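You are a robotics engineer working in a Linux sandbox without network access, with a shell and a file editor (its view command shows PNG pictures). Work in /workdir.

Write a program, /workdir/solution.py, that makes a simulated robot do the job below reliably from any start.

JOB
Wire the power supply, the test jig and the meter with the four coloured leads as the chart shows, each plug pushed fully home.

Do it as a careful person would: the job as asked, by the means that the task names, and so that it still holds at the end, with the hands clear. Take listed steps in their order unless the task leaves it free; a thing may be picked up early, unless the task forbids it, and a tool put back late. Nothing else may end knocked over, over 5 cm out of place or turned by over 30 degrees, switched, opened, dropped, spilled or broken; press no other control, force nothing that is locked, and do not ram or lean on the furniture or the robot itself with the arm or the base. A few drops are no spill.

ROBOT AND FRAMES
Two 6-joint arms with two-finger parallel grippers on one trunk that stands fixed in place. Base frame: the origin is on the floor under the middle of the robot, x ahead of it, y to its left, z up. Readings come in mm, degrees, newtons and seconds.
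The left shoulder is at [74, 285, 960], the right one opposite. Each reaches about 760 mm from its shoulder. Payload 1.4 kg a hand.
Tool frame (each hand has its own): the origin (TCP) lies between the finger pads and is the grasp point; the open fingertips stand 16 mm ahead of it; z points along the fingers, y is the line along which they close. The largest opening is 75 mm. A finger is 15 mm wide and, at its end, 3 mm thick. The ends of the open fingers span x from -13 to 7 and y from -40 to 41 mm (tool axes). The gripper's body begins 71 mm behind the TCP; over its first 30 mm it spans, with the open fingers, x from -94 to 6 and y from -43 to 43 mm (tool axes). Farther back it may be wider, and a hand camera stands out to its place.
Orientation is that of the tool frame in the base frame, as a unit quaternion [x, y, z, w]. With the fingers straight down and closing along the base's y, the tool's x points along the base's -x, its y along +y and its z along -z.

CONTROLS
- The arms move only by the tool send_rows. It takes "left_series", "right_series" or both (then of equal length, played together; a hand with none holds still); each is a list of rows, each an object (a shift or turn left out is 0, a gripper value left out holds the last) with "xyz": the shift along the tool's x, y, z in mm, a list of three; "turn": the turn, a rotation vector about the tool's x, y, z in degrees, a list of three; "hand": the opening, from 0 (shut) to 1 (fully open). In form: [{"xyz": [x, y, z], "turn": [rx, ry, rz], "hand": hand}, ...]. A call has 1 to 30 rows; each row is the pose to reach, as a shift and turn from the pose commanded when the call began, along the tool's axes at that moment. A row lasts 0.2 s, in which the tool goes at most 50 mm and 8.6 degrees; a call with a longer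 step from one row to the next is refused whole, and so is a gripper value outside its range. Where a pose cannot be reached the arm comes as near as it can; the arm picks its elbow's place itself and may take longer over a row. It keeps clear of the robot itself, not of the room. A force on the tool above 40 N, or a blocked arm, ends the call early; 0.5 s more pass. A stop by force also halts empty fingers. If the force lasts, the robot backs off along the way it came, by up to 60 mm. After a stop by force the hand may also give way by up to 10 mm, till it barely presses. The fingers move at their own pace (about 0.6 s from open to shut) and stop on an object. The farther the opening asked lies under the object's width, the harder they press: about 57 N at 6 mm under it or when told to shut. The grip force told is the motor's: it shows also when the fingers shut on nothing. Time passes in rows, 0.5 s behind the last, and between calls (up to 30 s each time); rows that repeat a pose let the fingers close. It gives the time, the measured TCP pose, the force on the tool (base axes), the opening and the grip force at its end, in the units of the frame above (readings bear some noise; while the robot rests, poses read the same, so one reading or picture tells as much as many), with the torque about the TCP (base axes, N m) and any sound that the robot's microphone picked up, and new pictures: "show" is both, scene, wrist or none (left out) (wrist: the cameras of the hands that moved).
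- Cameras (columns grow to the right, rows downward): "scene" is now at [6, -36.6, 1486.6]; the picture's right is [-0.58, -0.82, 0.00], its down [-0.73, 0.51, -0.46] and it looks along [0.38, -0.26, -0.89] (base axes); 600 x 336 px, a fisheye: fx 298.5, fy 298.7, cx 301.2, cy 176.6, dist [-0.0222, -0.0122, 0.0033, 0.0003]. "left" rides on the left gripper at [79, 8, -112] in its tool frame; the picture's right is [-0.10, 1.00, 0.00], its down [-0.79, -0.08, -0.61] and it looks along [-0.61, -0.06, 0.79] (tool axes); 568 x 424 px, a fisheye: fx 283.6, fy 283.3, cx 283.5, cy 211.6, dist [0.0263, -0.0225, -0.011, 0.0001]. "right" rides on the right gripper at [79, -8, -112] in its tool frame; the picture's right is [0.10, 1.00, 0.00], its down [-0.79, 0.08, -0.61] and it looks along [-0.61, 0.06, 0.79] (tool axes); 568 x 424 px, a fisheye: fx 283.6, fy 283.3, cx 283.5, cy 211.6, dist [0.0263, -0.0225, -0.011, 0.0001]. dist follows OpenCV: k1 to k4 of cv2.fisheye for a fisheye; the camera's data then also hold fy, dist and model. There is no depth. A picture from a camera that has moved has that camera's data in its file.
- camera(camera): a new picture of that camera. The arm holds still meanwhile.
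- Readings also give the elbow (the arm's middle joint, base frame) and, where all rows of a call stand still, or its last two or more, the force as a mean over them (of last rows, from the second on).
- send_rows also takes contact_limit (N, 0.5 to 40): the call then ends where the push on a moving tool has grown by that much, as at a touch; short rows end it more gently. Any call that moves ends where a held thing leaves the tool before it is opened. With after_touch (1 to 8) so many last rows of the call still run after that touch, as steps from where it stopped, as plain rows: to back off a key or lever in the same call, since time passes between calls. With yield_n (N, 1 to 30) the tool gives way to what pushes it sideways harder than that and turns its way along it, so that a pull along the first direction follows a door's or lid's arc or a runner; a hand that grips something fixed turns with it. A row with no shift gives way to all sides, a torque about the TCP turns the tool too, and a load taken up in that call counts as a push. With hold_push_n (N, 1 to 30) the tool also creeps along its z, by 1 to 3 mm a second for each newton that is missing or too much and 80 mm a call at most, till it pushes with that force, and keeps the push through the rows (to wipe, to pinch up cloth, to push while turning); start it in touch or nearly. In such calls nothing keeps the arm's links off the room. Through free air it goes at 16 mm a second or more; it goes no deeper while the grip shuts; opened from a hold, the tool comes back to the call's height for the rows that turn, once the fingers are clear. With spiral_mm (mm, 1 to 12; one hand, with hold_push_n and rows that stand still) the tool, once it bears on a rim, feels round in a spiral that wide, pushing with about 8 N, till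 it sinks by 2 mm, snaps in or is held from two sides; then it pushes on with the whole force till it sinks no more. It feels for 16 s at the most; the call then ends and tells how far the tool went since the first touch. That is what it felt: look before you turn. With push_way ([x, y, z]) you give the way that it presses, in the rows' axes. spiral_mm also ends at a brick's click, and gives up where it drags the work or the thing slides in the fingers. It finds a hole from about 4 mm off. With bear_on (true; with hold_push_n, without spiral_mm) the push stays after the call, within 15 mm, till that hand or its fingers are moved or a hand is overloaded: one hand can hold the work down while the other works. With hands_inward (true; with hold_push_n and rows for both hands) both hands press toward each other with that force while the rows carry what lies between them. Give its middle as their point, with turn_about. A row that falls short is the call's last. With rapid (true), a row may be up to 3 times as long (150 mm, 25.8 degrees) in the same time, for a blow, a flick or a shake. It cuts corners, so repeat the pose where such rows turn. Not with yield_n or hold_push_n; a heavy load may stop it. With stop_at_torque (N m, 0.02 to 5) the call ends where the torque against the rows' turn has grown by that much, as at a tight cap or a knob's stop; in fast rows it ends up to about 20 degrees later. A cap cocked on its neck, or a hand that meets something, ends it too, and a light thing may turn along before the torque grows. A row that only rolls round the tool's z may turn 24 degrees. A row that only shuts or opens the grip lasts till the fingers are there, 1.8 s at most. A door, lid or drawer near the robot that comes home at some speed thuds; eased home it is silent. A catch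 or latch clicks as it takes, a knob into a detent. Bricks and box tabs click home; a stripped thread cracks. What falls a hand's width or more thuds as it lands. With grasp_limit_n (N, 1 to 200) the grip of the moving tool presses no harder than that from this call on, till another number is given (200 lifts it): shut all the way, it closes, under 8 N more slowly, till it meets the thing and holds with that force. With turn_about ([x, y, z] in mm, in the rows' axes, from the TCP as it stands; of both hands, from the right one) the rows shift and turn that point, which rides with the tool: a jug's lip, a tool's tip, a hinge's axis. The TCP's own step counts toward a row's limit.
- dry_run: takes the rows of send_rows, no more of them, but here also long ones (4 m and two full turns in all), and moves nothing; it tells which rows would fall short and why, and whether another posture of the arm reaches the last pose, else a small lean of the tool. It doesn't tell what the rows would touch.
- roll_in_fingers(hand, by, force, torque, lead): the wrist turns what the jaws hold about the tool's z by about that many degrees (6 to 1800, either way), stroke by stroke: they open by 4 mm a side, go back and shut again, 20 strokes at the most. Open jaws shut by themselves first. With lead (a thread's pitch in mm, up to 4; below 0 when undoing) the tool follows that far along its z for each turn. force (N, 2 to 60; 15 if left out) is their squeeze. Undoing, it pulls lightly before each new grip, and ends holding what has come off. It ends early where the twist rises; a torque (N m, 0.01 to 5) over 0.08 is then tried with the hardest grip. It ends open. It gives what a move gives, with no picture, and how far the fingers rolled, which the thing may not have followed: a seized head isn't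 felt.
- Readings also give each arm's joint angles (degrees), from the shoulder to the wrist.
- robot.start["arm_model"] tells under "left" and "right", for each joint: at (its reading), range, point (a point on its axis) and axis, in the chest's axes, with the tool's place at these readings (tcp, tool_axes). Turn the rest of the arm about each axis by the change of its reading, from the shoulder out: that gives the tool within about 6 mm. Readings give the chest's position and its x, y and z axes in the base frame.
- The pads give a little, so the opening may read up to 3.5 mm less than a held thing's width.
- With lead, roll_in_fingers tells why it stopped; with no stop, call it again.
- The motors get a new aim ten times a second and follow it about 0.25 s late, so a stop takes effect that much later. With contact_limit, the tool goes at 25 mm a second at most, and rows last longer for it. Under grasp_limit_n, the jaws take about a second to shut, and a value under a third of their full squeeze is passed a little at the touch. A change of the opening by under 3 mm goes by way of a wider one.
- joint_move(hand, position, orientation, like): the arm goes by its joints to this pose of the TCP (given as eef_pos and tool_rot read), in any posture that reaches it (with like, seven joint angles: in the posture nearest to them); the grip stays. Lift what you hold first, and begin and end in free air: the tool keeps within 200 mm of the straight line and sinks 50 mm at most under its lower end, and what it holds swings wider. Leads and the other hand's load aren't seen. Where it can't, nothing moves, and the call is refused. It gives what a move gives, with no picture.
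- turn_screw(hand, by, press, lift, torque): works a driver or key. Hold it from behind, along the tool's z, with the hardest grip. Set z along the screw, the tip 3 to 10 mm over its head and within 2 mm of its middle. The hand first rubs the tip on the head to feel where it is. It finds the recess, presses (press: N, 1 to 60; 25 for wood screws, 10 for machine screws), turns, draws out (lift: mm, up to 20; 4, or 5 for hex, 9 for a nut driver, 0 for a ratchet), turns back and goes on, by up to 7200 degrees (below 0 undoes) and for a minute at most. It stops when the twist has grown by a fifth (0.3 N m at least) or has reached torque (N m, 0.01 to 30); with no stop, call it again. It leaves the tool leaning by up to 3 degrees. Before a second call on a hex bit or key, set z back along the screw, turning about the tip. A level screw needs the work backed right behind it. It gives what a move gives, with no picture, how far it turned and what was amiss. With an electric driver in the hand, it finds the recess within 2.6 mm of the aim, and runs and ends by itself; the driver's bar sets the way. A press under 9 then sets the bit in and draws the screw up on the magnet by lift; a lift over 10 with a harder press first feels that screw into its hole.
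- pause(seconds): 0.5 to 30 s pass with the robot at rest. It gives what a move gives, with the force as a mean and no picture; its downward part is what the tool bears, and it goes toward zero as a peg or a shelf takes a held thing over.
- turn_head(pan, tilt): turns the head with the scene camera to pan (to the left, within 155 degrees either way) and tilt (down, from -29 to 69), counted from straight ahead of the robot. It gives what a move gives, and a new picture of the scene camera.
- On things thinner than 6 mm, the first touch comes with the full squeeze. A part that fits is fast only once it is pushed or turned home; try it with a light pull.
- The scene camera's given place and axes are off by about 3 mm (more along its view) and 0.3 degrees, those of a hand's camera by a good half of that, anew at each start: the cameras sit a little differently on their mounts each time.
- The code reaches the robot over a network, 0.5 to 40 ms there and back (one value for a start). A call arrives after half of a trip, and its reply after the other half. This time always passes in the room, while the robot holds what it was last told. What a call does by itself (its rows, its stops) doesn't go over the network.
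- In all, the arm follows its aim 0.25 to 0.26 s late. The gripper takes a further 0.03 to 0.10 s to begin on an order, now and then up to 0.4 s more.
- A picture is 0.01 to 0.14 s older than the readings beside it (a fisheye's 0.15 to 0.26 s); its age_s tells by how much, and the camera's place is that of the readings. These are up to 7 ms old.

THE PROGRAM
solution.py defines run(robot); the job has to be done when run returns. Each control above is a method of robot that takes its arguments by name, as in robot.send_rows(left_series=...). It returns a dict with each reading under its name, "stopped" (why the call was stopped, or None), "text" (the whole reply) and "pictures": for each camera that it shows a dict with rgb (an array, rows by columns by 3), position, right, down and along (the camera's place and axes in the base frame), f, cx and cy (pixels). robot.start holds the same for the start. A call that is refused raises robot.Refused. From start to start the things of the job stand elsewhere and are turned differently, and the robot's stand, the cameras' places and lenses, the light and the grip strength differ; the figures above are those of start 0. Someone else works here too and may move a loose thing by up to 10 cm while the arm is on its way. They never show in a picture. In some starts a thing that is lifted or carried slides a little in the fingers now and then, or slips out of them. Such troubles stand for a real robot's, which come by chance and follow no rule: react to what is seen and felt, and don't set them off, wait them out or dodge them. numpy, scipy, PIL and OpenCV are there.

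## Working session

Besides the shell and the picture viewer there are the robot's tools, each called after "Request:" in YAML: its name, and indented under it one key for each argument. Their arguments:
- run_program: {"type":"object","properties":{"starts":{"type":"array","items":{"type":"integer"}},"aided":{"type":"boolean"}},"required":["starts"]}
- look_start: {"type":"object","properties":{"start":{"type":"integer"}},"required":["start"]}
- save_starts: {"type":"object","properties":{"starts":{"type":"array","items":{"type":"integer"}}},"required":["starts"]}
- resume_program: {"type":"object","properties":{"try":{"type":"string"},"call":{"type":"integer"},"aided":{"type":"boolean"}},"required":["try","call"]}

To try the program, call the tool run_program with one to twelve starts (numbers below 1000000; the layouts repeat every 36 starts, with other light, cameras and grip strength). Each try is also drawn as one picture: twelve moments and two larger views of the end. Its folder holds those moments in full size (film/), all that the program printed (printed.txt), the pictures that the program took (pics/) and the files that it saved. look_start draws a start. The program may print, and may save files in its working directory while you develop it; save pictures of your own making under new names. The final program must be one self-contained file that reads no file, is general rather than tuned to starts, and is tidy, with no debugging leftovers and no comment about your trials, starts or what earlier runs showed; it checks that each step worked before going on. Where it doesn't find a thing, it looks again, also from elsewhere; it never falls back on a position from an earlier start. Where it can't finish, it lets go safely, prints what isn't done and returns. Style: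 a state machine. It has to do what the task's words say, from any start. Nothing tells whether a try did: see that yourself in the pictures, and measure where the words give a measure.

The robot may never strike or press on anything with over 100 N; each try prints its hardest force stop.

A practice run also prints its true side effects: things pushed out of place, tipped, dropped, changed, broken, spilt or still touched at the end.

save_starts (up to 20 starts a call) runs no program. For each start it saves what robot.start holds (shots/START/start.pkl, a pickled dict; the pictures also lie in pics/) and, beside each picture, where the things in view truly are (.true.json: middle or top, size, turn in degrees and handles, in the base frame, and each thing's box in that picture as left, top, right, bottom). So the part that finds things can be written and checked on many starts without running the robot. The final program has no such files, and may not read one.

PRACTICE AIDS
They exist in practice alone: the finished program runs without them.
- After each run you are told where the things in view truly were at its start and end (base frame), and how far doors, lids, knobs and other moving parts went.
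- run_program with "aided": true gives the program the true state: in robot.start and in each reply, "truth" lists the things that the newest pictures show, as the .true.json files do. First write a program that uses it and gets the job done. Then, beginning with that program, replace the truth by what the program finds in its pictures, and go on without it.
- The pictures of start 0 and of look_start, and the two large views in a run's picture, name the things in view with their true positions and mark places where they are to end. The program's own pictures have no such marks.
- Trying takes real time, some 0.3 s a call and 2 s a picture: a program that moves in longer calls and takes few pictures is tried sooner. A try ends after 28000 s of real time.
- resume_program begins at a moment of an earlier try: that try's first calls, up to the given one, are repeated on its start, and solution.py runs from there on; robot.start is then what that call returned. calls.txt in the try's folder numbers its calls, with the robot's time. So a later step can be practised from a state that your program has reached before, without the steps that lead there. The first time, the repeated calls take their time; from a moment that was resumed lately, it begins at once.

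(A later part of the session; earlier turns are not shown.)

View /workdir/v/a.png

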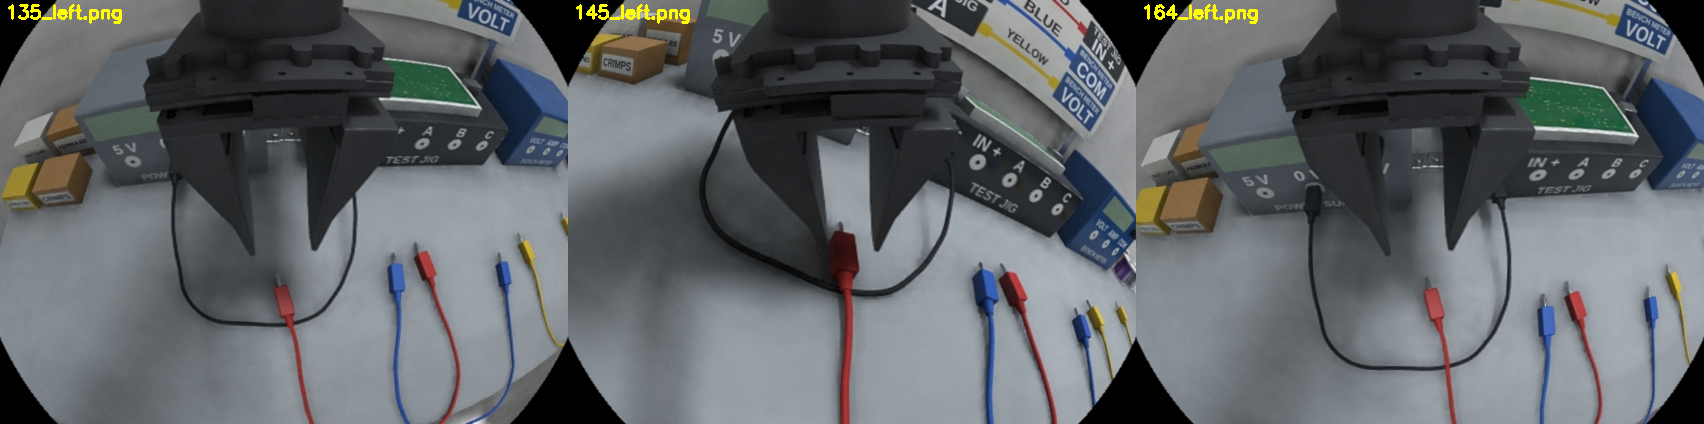

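```bash
cd /workdir && wc -l src/*.py && cmp <(cat src/[0-9]*.py) solution.py && echo same && cat src/50_job.py
```

```text
  187 src/10_geometry.py
  146 src/20_fronts.py
  167 src/30_plugs.py
   60 src/35_held.py
   19 src/37_seat.py
  369 src/40_arm.py
  564 src/50_job.py
 1512 total
same
# --------------------------------------------------------------------------- the job

WIRING = {"black": ("0 V", "IN -"), "red": ("24 V", "IN +"), "blue": ("C", "COM"), "yellow": ("A", "VOLT")}
ROLL = {"24 V": math.radians(42), "COM": math.radians(42)}    # the hand leans aside from the knobs over these
HOME_GAP = 0.4        # a plug that stands out less than this is home, even if it was not heard to snap in
LOOSE_GAP = 2.5       # one that stands out more is not home, even if it was
EMPTY_GAP = 10.0      # a socket whose ring shows this far is empty
LEAD_SPAN = 270.0     # how far a plug may be set down from the socket that holds its twin
GRIP = Pose((-BODY_LENGTH - 1.5, 0.0, 10.8), tool_axes(0.0, math.radians(48)))    # the tool in the plug's frame
FLAT_GRIP = Pose((-BODY_LENGTH - 3.5, 0.0, 8.5), tool_axes(0.0, math.radians(54)))
PINCH_PLACES = ((-13.0, HALF_WIDTH), (-6.0, HALF_WIDTH), (-20.0, HALF_WIDTH),     # along the plug, and its half width
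                (-36.0, 3.5), (-47.0, 2.5), (-58.0, 2.5), (10.0, 2.0))
PINCH_AXES = [(heading, math.radians(lean), math.radians(roll))
              for roll in (0, 25, -25) for lean in (10, -12, 28, 45) for heading in (0.0, math.pi)]
PINCH_FORCE = 18.0    # firm on a plug, gentle on its lead
BESIDE_PLUG, WIDE_OF_PLUG = lanes(-44, 14, 9.5, 14.5), lanes(-44, 14, 9.5, 21)
AROUND_PLUG, BEHIND_PLUG = lanes(-52, 20, 0.5, 22), lanes(-80, -26, 0.5, 12)
HAND = np.array([(x, side * y, z) for side in (-1, 1) for x, y, z in (    # its corners, in tool axes
    (7, 15, 16), (-13, 15, 10), (-35, 22, -14), (-58, 30, -38), (-99, 30, -50), (-94, 43, -71), (-45, 43, -71),
    (6, 43, -71), (50, 28, -100), (100, 32, -100), (100, 32, -135), (-142, 35, -144), (-10, 35, -210))], float)
AIM_POINT = np.array([-4.5, 0.2, 0.8])    # for the pin's tip, in the socket's frame
SIDESTEPS = ((0, 0), (0, -0.8), (0, 0), (1.0, -0.5), (-1.0, -0.5),    # of that point, sideways and up, after misses
             (0, 1.3), (0, -2.0), (1.7, 0.5), (-1.7, 0.5))
COVERED = 14    # square millimetres of lead beside a plug that are in the way of the fingers


def mouth_of(socket):
    """The frame of a plug whose body's front stands in the plane of the fronts before this socket."""
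    return Pose(socket_at(socket), rot(ROLL.get(socket, 0.0) * EX))


def overheads(point, eye):
    """Tool poses from which a camera at this eye looks down on a point of the bench, the steepest first."""
    for lean, tilt, height in ((-8, 12, 140), (0, 17, 125), (10, 25, 105), (15, 33, 85), (22, 43, 70), (32, 52, 55)):
        axes = tool_axes(0.0, math.radians(lean))
        ahead, _, up = axes @ eye
        behind = (height + up) * math.tan(math.radians(tilt)) + ahead
        yield Pose((min(point[0], -50.0) - behind, point[1], height), axes)


def pinch_at(along, heading, lean, roll):
    """A steep grip with the fingertips at the bench, in the plug's frame."""
    height = 7 * abs(math.sin(lean)) + 12 * abs(math.sin(roll)) - HALF_WIDTH
    return Pose((along, 0.0, height), rot(roll * EX) @ tool_axes(heading, lean)) @ Pose(-16 * EZ)


def keeps_clear(pose):
    """Whether a hand at this pose stays off the instruments and the things beside them."""
    x, y, z = pose(HAND).T
    beside = np.abs(y) > 400
    return not ((x > np.where(beside, -35, -20)) & (z < np.where(beside, 75, 135))).any()


class State(enum.Enum):
    (START, CALIBRATE, SURVEY, SEARCH, CHOOSE, AIM, SHIFT, GRASP, CLEAR, LIFT, MEASURE, APPROACH, CATCH, PRESS,
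     WITHDRAW, PUT_DOWN, RELEASE, CHECK, REGRASP, INSPECT, FAULT, FINISH, DONE) = range(23)


class Job:
    """Wires one plug at a time. Each state is a method that does its step, checks it and names the next state."""

    def __init__(self, robot):
        self.link = Link(robot)
        self.bench = None                        # the bench frame in the base frame
        self.loose = {}                          # for each colour, the plugs last seen lying on the bench
        self.latched = set()                     # sockets at which a plug was heard to snap in
        self.seated = set()                      # sockets whose plug is home
        self.stuck = set()                       # sockets whose plug would not go home
        self.regrasps = collections.Counter()
        self.inspected = {}                      # for each socket, how many plugs had come loose by its last look
        self.setbacks = []                       # colour and place of each plug with which a step failed
        self.rounds = collections.Counter()      # visits of each state in all
        self.tries = collections.Counter()       # and for the present plug

        self.colour = self.socket = self.arm = None
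        self.mouth = None                        # the frame of the present socket
        self.plug = self.view = None             # where the present plug lies, and the picture that shows it
        self.caught = self.held = None           # its pose in the tool's frame, as grasped and as measured
        self.seen = np.zeros(3)                  # where its pin's tip was last seen before the socket
        self.allowance = np.zeros(3)             # what is added to the aim to make up for the arm's lag
        self.gap = None                          # how far it stands out of the socket

    def run(self):
        state = State.START
        while state is not State.DONE:
            try:
                state = self.step(state)
            except (self.link.robot.Refused, ArithmeticError, LookupError, ValueError, cv2.error) as error:
                print(f"{state.name} failed: {error}")
                state = State.DONE if state is State.FINISH else State.FAULT

    def step(self, state):
        self.rounds[state] += 1
        self.tries[state] += 1
        return getattr(self, state.name.lower())()

    # ---- helpers

    def open_sockets(self, colour):
        return [name for name in WIRING[colour] if name not in self.seated | self.stuck]

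    def setback(self, why):
        print(f"{self.colour} plug for {self.socket}: {why}")
        self.setbacks.append((self.colour, self.plug(BODY_CENTRE)))

    def setbacks_at(self, colour, plug):
        centre = plug(BODY_CENTRE)
        return sum(other == colour and np.linalg.norm(place - centre) < 30 for other, place in self.setbacks)

    def arms_by_side(self, point):
        return sorted(self.link.arms, key=lambda arm: -arm.sign * self.bench(point)[1])

    def park(self):
        for arm in self.link.arms:
            arm.park()

    def look_from(self, arms, poses):
        """Yields each of these arms and its picture from each of the poses that it reaches."""
        for arm in arms:
            for pose in poses(arm):
                if keeps_clear(pose) and arm.reaches([pose]) and arm.travel(pose, opening=30):
                    yield arm, arm.look()

    def look_down(self, point, arms):
        return next(self.look_from(arms, lambda arm: overheads(point, arm.mount.p)), (None, None))

    def gap_at(self, socket, arms, enough):
        """How far the plug in a socket stands out, or None if that cannot be seen. A bad result gets a second look."""
        place = socket_at(socket)
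        poses = [Pose(place + shift, tool_axes(0.0, math.radians(lean)))
                 for shift, lean in (((-75, 0, 75), 10), ((-85, 0, 50), 20), ((-95, 0, 35), 30))]
        gaps = []
        for _, view in self.look_from(arms, lambda arm: poses):
            gap = seat_gap(view, socket, ROLL.get(socket, 0.0))
            gaps += [] if gap is None else [gap]
            if len(gaps) == 2 or min(gaps, default=math.inf) < enough:
                break
        return min(gaps, default=None)

    def head_view(self, pan=0.0, tilt=55.0):
        return View(self.link.call("turn_head", pan=pan, tilt=tilt)["pictures"]["scene"])

    def plugs_in(self, view, colour, least):
        return [plug for score, plug in find_plugs(view, colour, self.bench) if score > least]

    def can_serve(self, arm):
        return arm.reaches([self.mouth @ GRIP.shifted((-70.0, 0.0, 50.0)), self.mouth @ GRIP.shifted(20 * EX)])

    def can_take(self, arm, plug, spare=4.0):
        poses = [raised(plug @ GRIP, height) for height in (90, 45, 0)]
        return all(map(keeps_clear, poses)) and arm.reaches(poses, spare)

    def leads(self, spared=None):
        return lead_map(self.view, spared) * (self.view.blind == 0)

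    def clutter(self, leads, pose, points):
        """How many of these points about a plug's pose are under some lead in the last picture from above."""
        return sample(leads, self.view.project(pose(points))).sum()

    def holding(self):
        return abs(self.arm.told("opening") - 2 * HALF_WIDTH) < 1.5

    def poised(self, tip):
        """The tool's pose that puts the held pin's tip at this place in the socket's frame."""
        return self.mouth @ Pose(np.asarray(tip) - PIN_TIP) @ self.held.inv()

    def tip(self, tool):
        """Where the held pin's tip is in the socket's frame."""
        return (self.mouth.inv() @ tool @ self.held)(PIN_TIP)

    def lean_on(self, force, advance):
        return self.arm.press(self.held(PIN_TIP), force, advance, self.poised(np.zeros(3)).R)

    def let_go(self, arm, opening):
        arm.open(opening)
        arm.go(raised(arm.pose, 60), speed=80, free=False)
        arm.recover()

    def give_up(self, arm, opening, why):
        """Ends a failed try at a lying plug."""
        self.setback(why)
        self.let_go(arm, opening)
        return State.AIM if self.setbacks_at(self.colour, self.plug) % 2 else State.SURVEY

    def shifts(self):
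        """Ways to bring the plug to a better place, the best first: where to pinch it, how high to lift, where to."""
        plug, leads, others = self.plug, self.leads(), self.leads(self.colour)
        covered = self.clutter(leads, plug, BESIDE_PLUG) > COVERED
        if covered:
            spots = [plug @ Pose((x, y, 0.0)) for x in (-65, -45, -20, 0, 20, 45, 65) for y in (-40, -20, 0, 20, 40)]
        else:
            headings = np.r_[heading_of(plug), np.radians(np.arange(-80, 81, 20))]
            spots = [lying(x, y, heading) for x in (-60, -85, -110, -135, -160)
                     for y in plug.p[1] + np.arange(-180, 181, 30) for heading in headings]
        anchors = [socket_at(name) for name in WIRING[self.colour] if name not in self.open_sockets(self.colour)]
        limit = max([LEAD_SPAN] + [np.linalg.norm(plug.p - anchor) + 20 for anchor in anchors])
        options = []
        for spot in spots:
            within_span = all(np.linalg.norm(spot.p - anchor) < limit for anchor in anchors)
            if within_span and on_bench(spot([[25, 0, 0], [-60, 0, 0]]), self.bench).all():
                step = plug.step_to(spot)
                cost = self.clutter(others, spot, AROUND_PLUG) + 0.2 * np.linalg.norm(step[:2]) + 60 * abs(step[5])
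                cost += 0.5 * max(360 - self.bench(spot.p)[0], 0)
                for along, half in PINCH_PLACES:
                    fingers = lanes(along - 10, along + 10, half + 3, half + 11)
                    risk = 3 * self.clutter(leads, plug, fingers) + 12 * (half < HALF_WIDTH) + 0.1 * abs(along + 13)
                    if covered:
                        risk += sum(self.clutter(others, plug.moved(share * step), fingers) for share in (0.3, 0.6, 1))
                    options.append((cost + risk, along, half, spot))
        return covered, [option[1:] for option in sorted(options, key=lambda option: option[0])]

    def plan_shift(self):
        """The best of these ways that an arm can take: the arm, its grip and opening, the lift and the new place."""
        covered, options = self.shifts()
        lift = 2.0 if covered else 45.0
        arms = sorted(self.link.arms, key=lambda arm: arm is not self.arm)

        @functools.cache
        def pinchable(arm, along, axes):
            pose = self.plug @ pinch_at(along, *axes)
            return keeps_clear(pose) and arm.reaches([raised(pose, 70), pose])

        @functools.cache
        def takeable(spot):
            return covered or any(self.can_take(arm, spot, 9.0) and self.can_serve(arm) for arm in arms)

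        for (along, half, spot), arm, axes in itertools.product(options, arms, PINCH_AXES):
            if (half > 3 or not axes[2]) and pinchable(arm, along, axes):
                grip = pinch_at(along, *axes)
                way = [raised(self.plug @ grip, lift), raised(spot @ grip, lift), spot @ grip]
                if keeps_clear(way[-1]) and takeable(spot) and arm.reaches(way):
                    return arm, grip, 2 * half + 12, lift, spot
        return None

    # ---- states: getting the bearings

    def start(self):
        """Finds the instruments with the head camera."""
        self.park()
        for pan, tilt in ((0, 55), (0, 47), (12, 58), (-12, 58), (0, 64)):
            self.bench = locate_bench(self.head_view(pan, tilt))
            if self.bench is not None:
                for arm in self.link.arms:
                    arm.bench = self.bench
                return State.CALIBRATE
        print("The instruments were not found.")
        return State.FINISH

    def calibrate(self):
        """Shows each hand's camera the fronts from three places, so that its arm's model is right from the outset."""
        for arm in self.link.arms:
            fixes = 0
            for x, y, z, heading, lean in ((-150, 200, 130, 0, 30), (-110, 130, 90, 12, 45), (-120, 190, 80, -12, 45),
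                                           (-140, 100, 140, 0, 30), (-130, 260, 110, -10, 35), (-130, 60, 90, 0, 40)):
                axes = tool_axes(math.radians(arm.sign * heading), math.radians(lean))
                arm.travel(Pose((x, arm.sign * y, z), axes))
                fixes += arm.look().located
                if fixes == 3:
                    break
            if fixes == 0:
                print(f"The {arm.side} hand's camera does not find the instruments.")
                return State.FINISH
        return State.SURVEY

    def survey(self):
        """Looks over the bench with the head camera for the plugs that are still to go in."""
        colours = [colour for colour in WIRING if self.open_sockets(colour)]
        if not colours or self.rounds[State.SURVEY] > 30:
            return State.INSPECT
        self.park()
        view = self.head_view()
        view.pose = self.bench.inv() @ view.told
        self.loose = {}
        for colour in colours:
            plugs = [plug for plug in self.plugs_in(view, colour, 0.28) if self.setbacks_at(colour, plug) < 4]
            self.loose[colour] = plugs[:len(self.open_sockets(colour))]
        return State.CHOOSE if any(self.loose.values()) else State.SEARCH

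    def search(self):
        """Goes over the bench with the hand cameras for plugs that the head does not see."""
        if self.rounds[State.SEARCH] > 4:
            return State.INSPECT
        colours = [colour for colour in WIRING if self.open_sockets(colour)]
        middle = np.mean([SOCKET_Y[name] for colour in colours for name in WIRING[colour]])
        places = [np.array([x, y, 0.0]) for x in (-60, -150, -240) for y in (-480, -290, -100, 100, 290, 480)]
        for place in sorted(places, key=lambda place: abs(place[1] - middle)):
            _, view = self.look_down(place, self.arms_by_side(place))
            if view is not None:
                self.loose = {colour: self.plugs_in(view, colour, 0.42)[:1] for colour in colours}
                if any(self.loose.values()):
                    return State.CHOOSE
        return State.SURVEY

    def choose(self):
        """Picks the next plug and its socket: leads go in the chart's order, and a begun lead is finished first."""
        options = []
        for colour, plugs in self.loose.items():
            sockets = self.open_sockets(colour)
            plugs = sorted(plugs, key=lambda plug: -plug.p[1])
            if len(plugs) == 1:
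                sockets = sorted(sockets, key=lambda name: abs(SOCKET_Y[name] - plugs[0].p[1]))
            for plug, socket in zip(plugs, sockets):
                spans = [np.linalg.norm(twin.p - socket_at(socket)) for twin in plugs if twin is not plug]
                cost = list(WIRING).index(colour) - max(spans, default=0) / 1000 - 5 * (len(sockets) == 1)
                options.append((cost + 4 * self.setbacks_at(colour, plug), colour, socket, plug))
        _, self.colour, self.socket, self.plug = min(options, key=lambda option: option[0])
        self.mouth = mouth_of(self.socket)
        self.arm = self.arms_by_side((self.plug.p + self.mouth.p) / 2)[0]
        self.tries.clear()
        return State.AIM

    # ---- states: taking a plug

    def aim(self):
        """Looks at the chosen plug from close above, and decides whether it can be taken as it lies."""
        centre = self.plug(BODY_CENTRE)
        arms = sorted(self.link.arms, key=lambda arm: arm is not self.arm)
        arm, self.view = self.look_down(centre, arms) if self.tries[State.AIM] <= 8 else (None, None)
        if arm is None:
            self.setback("not reached")
            return State.SURVEY
        plugs = [plug for plug in self.plugs_in(self.view, self.colour, 0.38)
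                 if np.linalg.norm(plug(BODY_CENTRE) - centre) < 70]
        if not plugs:
            self.setback("not where it was seen")
            return State.SURVEY
        self.plug = laid_flat(fit_plug(self.view, self.colour, plugs[0], spread((3, 3, 0.7), (3, 3, 6)))[0])
        if np.linalg.norm(self.plug(BODY_CENTRE) - centre) > 30:
            return State.AIM
        self.view.block(self.plug(BODY_BOUNDS))
        covered = self.clutter(self.leads(), self.plug, BESIDE_PLUG) > COVERED
        if covered and self.tries[State.SHIFT] < 3:
            return State.SHIFT
        for self.arm in arms:
            if self.can_serve(self.arm) and self.can_take(self.arm, self.plug):
                return State.GRASP
        self.arm = arm
        return State.SHIFT

    def shift(self):
        """Moves a plug out from under another lead, or to where it can be taken from behind."""
        plan = self.plan_shift()
        if plan is None:
            self.setback("out of reach")
            return State.SURVEY
        arm, grip, opening, lift, spot = plan
        if not arm.travel(raised(self.plug @ grip, 18), opening=opening):
            return self.give_up(arm, opening, "the way to it is blocked")
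        plug, share = fit_plug(arm.look(), self.colour, self.plug, spread((2, 3, 1), (2, 2, 3)), (7, 4, 2))
        if share > 0.5:
            self.plug = laid_flat(plug)
        begin, end = self.plug @ grip, spot @ grip
        if not arm.lower_to(begin):
            return self.give_up(arm, opening, "the way down is blocked")
        arm.shut(PINCH_FORCE)
        arm.go(raised(begin, lift), raised(end, lift), raised(end, 1.0), speed=70, free=False)
        self.let_go(arm, opening)
        self.plug = spot
        return State.AIM

    def grasp(self):
        """Takes the plug from behind, by the sides of its body."""
        arm, grip = self.arm, Pose(-self.arm.middle * EY) @ GRIP
        opening, play = (30, 4.0) if self.clutter(self.leads(), self.plug, WIDE_OF_PLUG) < 10 else (21, 1.8)
        crossed = self.clutter(self.leads(self.colour), self.plug, BEHIND_PLUG) > 30
        if not arm.travel(raised(self.plug @ grip, 18), opening=opening):
            return self.give_up(arm, opening, "the way to it is blocked")
        plug, share = fit_plug(arm.look(), self.colour, self.plug, spread((0.7, 3, 2), (2, 2, 3)), (7, 4, 2))
        if share < 0.4:
            return State.AIM
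        self.plug = laid_flat(plug)
        if not arm.lower_to(raised(self.plug @ grip, np.clip(plug.p[2] - HALF_WIDTH, -1.5, 2.5)), play):
            return self.give_up(arm, opening, "the way down is blocked")
        arm.shut()
        x, _, z = (GRIP @ arm.pose.inv() @ plug).p
        if not self.holding() or abs(x) > 7 or z < -7:
            return self.give_up(arm, opening, "not caught well")
        self.held = self.caught = GRIP.inv() @ Pose((x, arm.middle, z))
        return State.CLEAR if crossed else State.LIFT

    def clear(self):
        """Draws the plug forward along the bench, so that a lead lying across its sleeve is not lifted with it."""
        arm = self.arm
        for length in (55, 40, 25, 12):
            pose = arm.pose.shifted(length * self.plug.R[:, 0] + 5 * EZ)
            if (pose @ self.held)(PIN_TIP)[0] < -20 and keeps_clear(pose) and arm.reaches([pose, raised(pose, 60)]):
                arm.go(raised(arm.pose, 4), pose, speed=40, free=False)
                break
        return State.LIFT

    def lift(self):
        """Lifts the plug off the bench."""
        if self.arm.go(raised(self.arm.pose, 60), speed=60, free=False) and self.holding():
            return State.MEASURE
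        self.setback("not lifted")
        return State.PUT_DOWN

    # ---- states: plugging it in

    def measure(self):
        """Finds how the plug sits in the fingers, seen against the bare bench before its socket."""
        arm, aside = self.arm, 25.0 * (self.tries[State.MEASURE] % 3 - 1)
        nose_down = Pose(socket_at(self.socket) + (-100.0, aside, 8.0), rot(math.radians(28) * EY))
        stand = nose_down @ Pose(-PIN_TIP) @ GRIP
        if not (arm.go(raised(stand, 15), stand, speed=100) and self.holding()):
            self.setback("not carried to its socket")
            return State.PUT_DOWN
        view = arm.look()
        pose, _ = fit_held(view, self.colour, view.tool @ self.caught, np.array([0.9, 1.5, 3.5]))
        self.held = view.tool.inv() @ pose
        arm.middle = self.held.p[1]
        arm.go(self.poised((-35.0, 0.0, 1.5)), speed=80)
        arm.look()
        self.allowance = -0.8 * EZ
        return State.APPROACH

    def approach(self):
        """Brings the pin's tip before the hole, and comes anew until the hand's camera sees it in line."""
        arm = self.arm
        if self.tries[State.APPROACH] > 30:
            self.setback("the hole was not found")
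            return State.PUT_DOWN
        aim = AIM_POINT + (0, *SIDESTEPS[self.tries[State.CATCH] % len(SIDESTEPS)])
        done = arm.go(self.poised(aim + self.allowance - 11 * EX), speed=30, free=False)
        if not (done and arm.go(self.poised(aim + self.allowance), speed=15) and self.holding()):
            self.setback("slipped")
            return State.PUT_DOWN
        self.seen = self.tip(arm.look().tool)
        miss = self.seen - aim
        if (np.abs(miss[1:]) < np.array([0.8, 1.1]) + 0.04 * min(self.tries[State.APPROACH], 10)).all():
            return State.CATCH
        self.allowance = np.clip(self.allowance - 0.5 * miss, -3, 3)
        return State.APPROACH

    def catch(self):
        """Puts the pin's tip into the mouth of the hole. A tip that slides down the front has missed."""
        arm = self.arm
        arm.go(self.poised((6.0, *(self.seen + self.allowance)[1:])), speed=10, free=False)
        if self.holding() and self.tip(arm.pose)[2] > -2.2:
            return State.PRESS
        return State.WITHDRAW

    def press(self):
        """Pushes with a growing force until the plug snaps home."""
        snaps, depths = self.link.sounds["snap"], []
        for force in (3, 6, 8, 10, 12, 14, 16, 18, 20, 22):
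            pushed = self.lean_on(force, 2.0)
            depth, _, height = self.tip(self.arm.pose)
            depths.append(depth)
            if self.link.sounds["snap"] > snaps:
                self.latched.add(self.socket)
                self.lean_on(10.0, 2.0)
                self.lean_on(2.0, 0.0)
                return State.RELEASE
            beside_hole = force >= 10 and depth < min(depths[0] + 4, 13)
            if not pushed or height < -3.5 or beside_hole:
                break
        self.lean_on(0.0, 0.0)
        return State.RELEASE if self.tip(self.arm.pose)[0] > 10 else State.WITHDRAW

    def withdraw(self):
        """Draws a pin that has missed back from the front, for another try."""
        arm = self.arm
        for force in (-2, -4, -6):
            if self.holding() and self.tip(arm.pose)[0] > 5:
                self.lean_on(force, -2.0)
        if not self.holding() or self.tip(arm.pose)[0] > 7:
            self.lean_on(0.0, 0.0)
            return State.RELEASE
        arm.go(self.poised((-30.0, 0.0, 1.5)), speed=30, free=False)
        if self.tries[State.CATCH] >= len(SIDESTEPS):
            self.setback("the hole was not found")
            return State.PUT_DOWN
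        return State.APPROACH if self.tries[State.CATCH] % 2 else State.MEASURE

    def put_down(self):
        """Lays whatever is in the fingers on the bench."""
        arm = self.arm
        if arm.told("opening") > 2:
            x, y, _ = (arm.pose @ self.held).p
            spot = lying(min(x, -80.0), y, 0.0) @ GRIP
            arm.go(raised(spot, SOCKET_HEIGHT), raised(spot, 4.0), speed=60, free=False)
        arm.open(28)
        arm.go(arm.pose.shifted((-10.0, 0.0, 70.0)), speed=80, free=False)
        return State.SURVEY

    def release(self):
        """Opens the fingers and draws them away from the plug in its socket."""
        arm = self.arm
        arm.open(28)
        arm.go(*(arm.pose.shifted(self.mouth.R @ way) for way in ((-20, 0, 14), (-35, 0, 70))), speed=60, free=False)
        return State.CHECK

    def check(self):
        """Looks whether the plug that was let go is home."""
        latched = self.socket in self.latched
        limit = LOOSE_GAP if latched else HOME_GAP
        self.gap = self.gap_at(self.socket, sorted(self.link.arms, key=lambda arm: arm is not self.arm), limit)
        if latched if self.gap is None else self.gap < limit:
            self.seated.add(self.socket)
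            return State.SURVEY
        return State.REGRASP

    def regrasp(self):
        """Takes hold again of a plug that stands in its socket but is not home."""
        arm, out = self.arm, self.gap or 0.0
        if out > LOOSE_GAP:
            self.latched.discard(self.socket)
        if out > EMPTY_GAP:
            self.setback("not in its socket")
            return State.SURVEY
        self.regrasps[self.socket] += 1
        if self.regrasps[self.socket] > 3:
            self.stuck.add(self.socket)
            return State.SURVEY
        self.held = self.caught = FLAT_GRIP.inv() @ Pose(arm.middle * EY)
        grip = self.poised((PIN_LENGTH + HOME - out, 0.0, 0.0))
        arm.travel(grip.shifted(self.mouth.R @ (-30, 0, 25)), opening=28)
        arm.look()
        arm.go(grip.shifted(self.mouth.R @ (-10, 0, 8)), grip, speed=25, free=False)
        arm.shut()
        return State.PRESS if arm.told("opening") > 9 else State.RELEASE

    # ---- states: ending

    def inspect(self):
        """Looks at each plug once more. If one was heard to come loose, each is also pressed once more."""
        pops = self.link.sounds["pop"]
        due = [(colour, socket) for colour, sockets in WIRING.items() for socket in sockets
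               if socket in self.seated and self.inspected.get(socket) != pops]
        if not due or self.rounds[State.INSPECT] > 30:
            return State.FINISH
        self.colour, self.socket = due[0]
        self.inspected[self.socket] = pops
        self.mouth, arms = mouth_of(self.socket), self.arms_by_side(socket_at(self.socket))
        self.gap = self.gap_at(self.socket, arms, LOOSE_GAP)
        if not pops and (self.gap or 0.0) < LOOSE_GAP:
            return State.INSPECT
        self.seated.remove(self.socket)
        self.arm = arms[0]
        self.tries.clear()
        return State.REGRASP

    def fault(self):
        """Gets back to a known state after a step broke off."""
        if self.bench is None or self.rounds[State.FAULT] > 4:
            return State.FINISH
        return State.PUT_DOWN if self.held is not None and self.holding() else State.SURVEY

    def finish(self):
        """Tells what is not done and takes both hands clear."""
        for colour, sockets in WIRING.items():
            for socket in sockets:
                if socket not in self.seated:
                    print(f"Not done: the {colour} lead is not home in {socket}.")
        for arm in self.link.arms:
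            if arm.told("opening") < 20:
                arm.open(28)
        self.park()
        return State.DONE


def run(robot):
    Job(robot).run()
```

```bash
cd /workdir && cat src/40_arm.py
```

```text
# --------------------------------------------------------------------------- the arms

JOINTS = [0, 1, 3, 4, 5, 6]    # the readings list a third joint that never turns
FULL_OPENING = 75.0
FULL_GRIP = 200.0    # lifts any limit on the grip's force
STIFFNESS = np.array([80e3, 80e3, 80e3, 10e3, 10e3, 10e3])    # N mm to a radian
FINGER = np.array([(9, 0, 19), (9, 7, 19), (-4, 0, 19), (-11, 0, 8), (-58, 0, -38),    # its corners, in tool axes
                   (9, 26, -45), (9, 26, -70)], float)
LEAST_ELBOW = math.radians(40)    # a straighter arm is not where its readings say
BODY_ROOM = 21.0    # mm that the hand keeps from the trunk
ROW_MM, ROW_ANGLE, MAX_ROWS = 45.0, math.radians(8.0), 30


def tool_axes(heading, lean):
    """Tool axes with the fingers leaning forward from straight down toward a heading, both in radians."""
    return rot(heading * EZ) @ rot(-lean * EY) @ np.diag([-1.0, 1.0, -1.0])


def raised(pose, height):
    return pose.shifted(height * EZ)


class Chain:
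    """The kinematics of one arm as its motors read it, in the base frame."""

    def __init__(self, start, side):
        model = start["arm_model"][side]
        chest = Pose(start["chest position"], orthonormal(np.array(start["chest axes"], float).T))
        self.home = np.radians(model["at"])[JOINTS]
        self.limits = np.radians(model["range"])[JOINTS]
        self.points = chest(model["point"])[JOINTS]
        self.axes = unit(np.array(model["axis"], float)[JOINTS] @ chest.R.T)
        self.tool = chest @ Pose(model["tcp"], orthonormal(np.array(model["tool_axes"], float).T))

    def forward(self, joints):
        """The tool's pose and its Jacobian."""
        link, axes, points = Pose(), [], []
        for axis, point, angle in zip(self.axes, self.points, joints - self.home):
            axes.append(link.R @ axis)
            points.append(link(point))
            turn = rot(axis * angle)
            link = link @ Pose(point - turn @ point, turn)
        tool = link @ self.tool
        return tool, np.vstack([np.cross(axes, tool.p - np.array(points)).T, np.array(axes).T])

    def clip(self, joints):
        return np.clip(joints, self.limits[:, 0] + 0.05, self.limits[:, 1] - 0.05)

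    def inverse(self, goal, joints):
        """The joint angles, near these, that put the tool at a pose."""
        weight = np.repeat([1.0, 200.0], 3)
        for _ in range(30):
            tool, jacobian = self.forward(joints)
            jacobian = jacobian * weight[:, None]
            step = np.linalg.solve(jacobian.T @ jacobian + 4 * np.eye(6), jacobian.T @ (weight * tool.step_to(goal)))
            largest = np.abs(step).max()
            joints = joints + step * min(1.0, 0.3 / max(largest, 1e-9))
            if largest < 1e-5:
                break
        return joints


class Friction:
    """Estimates, joint by joint, how far the command must lead the joint for it to move either way."""

    GAIN = 0.04

    def __init__(self):
        self.bias = np.radians([0.0, -0.2, -0.2, -0.12, 0.0, 0.0])
        self.band = np.radians([0.38, 1.38, 0.98, 0.9, 0.75, 0.66])

    def lead(self, ways):
        return self.bias + ways * self.band

    def learn(self, ways, lag):
        """Takes in the lag after a free move that ended with the joints going these ways."""
        surprise = np.abs(ways) * np.clip(lag - self.lead(ways), -0.5 * self.band, 0.5 * self.band)
        self.bias = self.bias + self.GAIN * surprise
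        self.band = self.band + self.GAIN * surprise * ways


class Arm:
    """One arm, steered in the bench frame by a model that every hand picture of the fronts corrects.

    The model's errors are: joint zeros, joint play, the arm's mount and the tool's mount.
    """

    DOUBT = np.r_[np.radians([2.0] * 6), np.radians([0.15] + [0.06] * 5), spread(8.0, 0.5), spread(4.0, 1.5)]
    SCATTER = spread(0.5, (0.1, 0.15, 0.1))

    def __init__(self, link, side):
        self.link, self.side = link, side
        self.sign = 1.0 if side == "left" else -1.0
        self.chain = Chain(link.reply, side)
        self.friction = Friction()
        self.bench = Pose()
        self.errors = np.zeros(24)
        self.covariance = np.diag(self.DOUBT ** 2)
        self.slack = np.zeros(6)
        self.middle = 0.0    # where the fingers meet along the y of the tool, as its camera has it
        self.joints = self._read_joints()
        self.command, self.adrift, self.parked = self.reading, False, False
        self.mount = self.reading.inv() @ View(link.reply["pictures"][side]).told

    # ---- readings

    def told(self, name):
        return self.link.reply[f"{self.side}_{name}"]

    @property
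    def reading(self):
        return Pose(self.told("eef_pos"), Rotation.from_quat(self.told("tool_rot")).as_matrix())

    @property
    def other(self):
        return next(arm for arm in self.link.arms if arm is not self)

    @property
    def lag(self):
        """How far each joint trails its command."""
        return self.chain.inverse(self.command, self.joints) - self.joints

    def _read_joints(self):
        return self.chain.inverse(self.reading, np.radians(self.told("joint angles"))[JOINTS])

    def refresh(self):
        """Takes in new readings, and notes at which end of its play each joint now stands."""
        joints = self._read_joints()
        play = np.maximum(self.errors[6:12], math.radians(0.05))
        self.slack = np.clip(self.slack + (joints - self.joints) / play, -1, 1)
        self.joints = joints

    # ---- the corrected model

    def true_pose(self, joints, slack=0.0, errors=None):
        """Where the tool truly is in the bench frame when the joints read these angles."""
        errors = self.errors if errors is None else errors
        tool, _ = self.chain.forward(joints + errors[:6] - slack * errors[6:12])
        return Pose().moved(errors[12:18]) @ self.bench.inv() @ tool @ Pose().moved(errors[18:])

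    @property
    def pose(self):
        return self.true_pose(self.joints, self.slack)

    def joints_for(self, pose, near=None):
        """What the joints have to read for the tool to be truly at this pose."""
        errors = self.errors
        tool = self.bench @ Pose().moved(errors[12:18]).inv() @ pose @ Pose().moved(errors[18:]).inv()
        return self.chain.inverse(tool, (self.joints if near is None else near) + errors[:6]) - errors[:6]

    def look(self):
        """A hand picture with the camera's pose as found from the fronts, or else as the model has it."""
        view = View(self.link.call("camera", camera=self.side)["pictures"][self.side])
        view.pose = self.pose @ self.mount
        probe = 1e-3 * self.DOUBT
        jacobian = np.stack([view.pose.step_to(self.true_pose(self.joints, self.slack, self.errors + d) @ self.mount)
                             for d in np.diag(probe)], axis=1) / probe
        doubt = jacobian @ self.covariance @ jacobian.T + np.diag(self.SCATTER ** 2)
        sigma = np.sqrt(np.diag(doubt))
        fix = None
        if sigma[:3].max() < 2.0:
            fix = track_fronts(view, view.pose, view.pose, 2 * sigma)
        if fix is None or fix.ring_points < 40 or not fix.sound:
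            fix = locate_hand_camera(view, sigma + spread(2.0, 0.5))
        view.located = fix is not None
        if view.located:
            noise = np.linalg.inv(fix.information + np.diag(spread(30.0, 10.0) ** -2.0))
            surprise = view.pose.step_to(fix.pose)
            weighted = np.linalg.solve(doubt + noise, surprise)
            gain = self.covariance @ jacobian.T
            self.errors = self.errors + gain @ weighted
            self.covariance = (self.covariance - gain @ np.linalg.solve(doubt + noise, gain.T)
                               + np.diag((0.01 * self.DOUBT) ** 2))
            view.pose = view.pose.moved(doubt @ weighted)
        view.tool = view.pose @ self.mount.inv()
        for side in (-1, 1):
            view.block(view.tool((FINGER + self.told("opening") / 2 * EY) * [1, side, 1]))
        return view

    # ---- moving

    def rows(self, commands):
        steps = [self.command.inv() @ command for command in commands]
        return [{"xyz": step.p.tolist(), "turn": np.degrees(rotvec(step.R)).tolist()} for step in steps]

    def reaches(self, poses, spare=4.0):
        """Whether the arm can go through these poses with so many degrees to spare in each joint.

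        The other arm makes room for that.
        """
        away = self.bench(poses[0].p) - self.chain.points[0]
        joints = np.r_[math.atan2(away[1], away[0]) * self.chain.axes[0, 2], np.radians([40, 80, 40, 90, 0])]
        commands = []
        for pose in poses:
            joints = self.joints_for(pose, joints)
            room = np.abs(joints[:, None] - self.chain.limits).min() * (self.chain.clip(joints) == joints).all()
            if room < math.radians(spare) or np.linalg.norm(self.true_pose(joints).p - pose.p) > 1.0:
                return False
            if joints[2] < LEAST_ELBOW:
                return False
            commands.append(self.chain.forward(joints)[0])
        commands += [command.shifted(-(BODY_ROOM + spare) * EX) for command in commands]
        self.other.park()
        return "fall short" not in self.link.call("dry_run", **{f"{self.side}_series": self.rows(commands)})["text"]

    def send(self, commands, opening=None, **options):
        """Plays commanded poses, given in the base frame. Tells whether they ran to their end."""
        steps = []
        for goal in commands:
            last = steps[-1] if steps else self.command
            step = last.step_to(goal)
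            count = math.ceil(max(np.linalg.norm(step[:3]) / ROW_MM, np.linalg.norm(step[3:]) / ROW_ANGLE, 1e-6))
            steps += [last.moved(step * k / count) for k in range(1, count + 1)]
        for first in range(0, len(steps), MAX_ROWS):
            batch = steps[first:first + MAX_ROWS]
            rows = self.rows(batch)
            if opening is not None:
                rows = [dict(row, hand=opening / FULL_OPENING) for row in rows]
            reply = self.link.call("send_rows", **{f"{self.side}_series": rows}, **options)
            self.command = batch[-1]
            if reply["stopped"]:
                for arm in self.link.arms:
                    arm.command, arm.adrift = arm.reading, True
                return False
            if "out of reach" in reply["text"]:
                self.command, self.adrift = self.reading, True
                return False
        return True

    def follow(self, path, opening=None, rest=2, free=True, **options):
        """Takes the joints along a path. The command leads each joint by its friction."""
        steps = np.diff([self.joints] + list(path), axis=0)
        ways = np.zeros_like(steps)
        ahead = np.cumsum(steps[::-1], axis=0)[::-1]
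        for k in range(len(steps)):
            window = ahead[k] - (ahead[k + 4] if k + 4 < len(steps) else 0)
            ways[k] = np.where(np.abs(window) > math.radians(0.03), np.sign(window), ways[k - 1])
        leads = [self.friction.lead(way) for way in ways]
        aims = [joints + lead for joints, lead in zip(path, leads)]
        change = leads[0] - self.lag
        if np.abs(change).max() > math.radians(0.3):
            slack = np.clip(change, -0.3 * self.friction.band, 0.3 * self.friction.band)
            aims = [self.joints + leads[0] - slack, (self.joints + aims[0] + leads[0] - slack) / 2] + aims
        done = self.send([self.chain.forward(aim)[0] for aim in aims + aims[-1:] * rest], opening, **options)
        if done and free and rest and not self.adrift:
            travel = np.where(ways == ways[-1], steps, 0).sum(axis=0)
            self.friction.learn(ways[-1] * (np.abs(travel) > math.radians(0.5)), self.lag)
        return done

    def route(self, poses, speed):
        """Joint angles, row by row, along straight lines through these poses, easing off at the end."""
        poses = [self.pose] + list(poses)
        steps = [a.step_to(b) for a, b in zip(poses, poses[1:])]
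        lengths = [max(np.linalg.norm(step[:3]), 400 * np.linalg.norm(step[3:]), 1e-6) for step in steps]
        marks = np.r_[0, np.cumsum(lengths)]
        places, stride = [marks[-1]], min(0.2 * speed, marks[-1] / 8, 4.0)
        while places[0] > 1.3 * stride:
            places.insert(0, places[0] - stride)
            stride = min(0.2 * speed, 2 * stride)
        path = []
        for place in places:
            k = min(np.searchsorted(marks, place), len(steps)) - 1
            pose = poses[k].moved(steps[k] * (place - marks[k]) / lengths[k])
            path.append(self.chain.clip(self.joints_for(pose, path[-1] if path else None)))
        return path

    def go(self, *poses, speed=150.0, **options):
        """Moves the tool along straight lines through poses in the bench frame, at speed mm a second."""
        path = self.route(poses, speed)
        slack, last = self.slack, self.joints - self.slack * self.errors[6:12]
        for k, joints in enumerate(path):
            slack = np.where(np.abs(joints - last) > math.radians(0.004), np.sign(joints - last), slack)
            path[k], last = joints + slack * self.errors[6:12], joints
        return self.follow(path, **options)

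    def park(self):
        """Takes the empty hand up and aside, out of the way of the other arm and of the head's view."""
        if not self.parked:
            rest = self.bench.inv() @ Pose((200.0, self.sign * 520.0, 1000.0), tool_axes(self.sign * 0.8, 0.0))
            climb = rest.p[2] - 110 - self.pose.p[2]
            if climb > 10:
                self.go(raised(self.pose, climb))
            self.go(rest, speed=200)
            self.recover()
            self.parked = True

    def travel(self, pose, **options):
        """Takes the empty hand to a pose by way of the free air above it."""
        self.other.park()
        way = [raised(end, 110 - end.p[2]) for end in (self.pose, pose) if end.p[2] < 70]
        self.parked = False
        done = self.go(*way, pose, speed=180, **options)
        self.recover()
        return done

    def lower_to(self, goal, play=1.8, tries=4):
        """Comes down onto a pose; after a miss it rises a little and comes down again with the miss allowed for."""
        allowance, ahead = np.zeros(3), unit(np.cross(goal.R[:, 1], EZ))
        for attempt in range(tries):
            if attempt:
                self.go(goal.shifted(allowance + 12 * EZ), speed=30, free=False)
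            if not self.go(goal.shifted(allowance), speed=25, free=False):
                return False
            miss = self.pose.p - goal.p
            excess = (np.abs([miss @ ahead, miss @ goal.R[:, 1], miss[2]]) / (2.5, play, 1.8)).max()
            if excess < 1:
                break
            allowance = np.clip(allowance - 0.6 * miss, (-5, -5, -2.5), 5)
        return excess < 2.5

    def jacobian(self, point):
        """How a point of the tool and the tool's axes move in the bench frame with each joint."""
        tool, jacobian = self.chain.forward(self.joints + self.errors[:6])
        jacobian[:3] += np.cross(jacobian[3:].T, tool.R @ point).T
        return np.vstack([self.bench.R.T @ jacobian[:3], self.bench.R.T @ jacobian[3:]])

    def load(self, force, point):
        """How far the command must lead the joints for a point of the tool to push with this force."""
        return self.jacobian(point)[:3].T @ force / STIFFNESS

    def press(self, point, force, advance, axes):
        """Pushes along the bench's x with a point of the tool, ready to follow by advance mm, and keeps these axes."""
        ways = np.sign(np.linalg.solve(self.jacobian(point), np.r_[advance, np.zeros(5)]))
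        aim = (self.joints_for(Pose(self.pose.p + advance * EX, axes))
               + self.friction.lead(ways) + self.load(force * EX, point))
        now = self.joints + self.lag
        count = 3 + int(np.abs(aim - now).max() / math.radians(3))
        shares = np.minimum(np.arange(1, count + 3) / count, 1.0)
        return self.send([self.chain.forward(now + share * (aim - now))[0] for share in shares])

    def open(self, opening):
        self.send([self.command] * 4, opening)

    def shut(self, force=FULL_GRIP):
        """Shuts the fingers till they press with this force in N."""
        for _ in range(2):
            if self.send([self.command] * (6 if force == FULL_GRIP else 8), 0.0, grasp_limit_n=force):
                break

    def recover(self):
        """Makes the commanded pose known again after a call that fell short; the hand has to be in free air."""
        if self.adrift:
            pose = self.reading
            try:
                self.link.call("joint_move", hand=self.side, position=pose.p.tolist(),
                               orientation=Rotation.from_matrix(pose.R).as_quat().tolist())
                self.command, self.adrift = pose, False
            except self.link.robot.Refused:
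                pass


class Link:
    """The way to the robot; it keeps the newest readings and counts the plugs' sounds."""

    def __init__(self, robot):
        self.robot, self.reply = robot, robot.start
        self.sounds = collections.Counter()
        self.arms = [Arm(self, side) for side in ("left", "right")]

    def call(self, name, **arguments):
        reply = getattr(self.robot, name)(**arguments)
        if "left_eef_pos" in reply:
            self.reply = reply
            self.sounds.update(sound for sound in ("snap", "pop") if sound in str(reply.get("heard")))
            for arm in self.arms:
                arm.refresh()
        return reply
```

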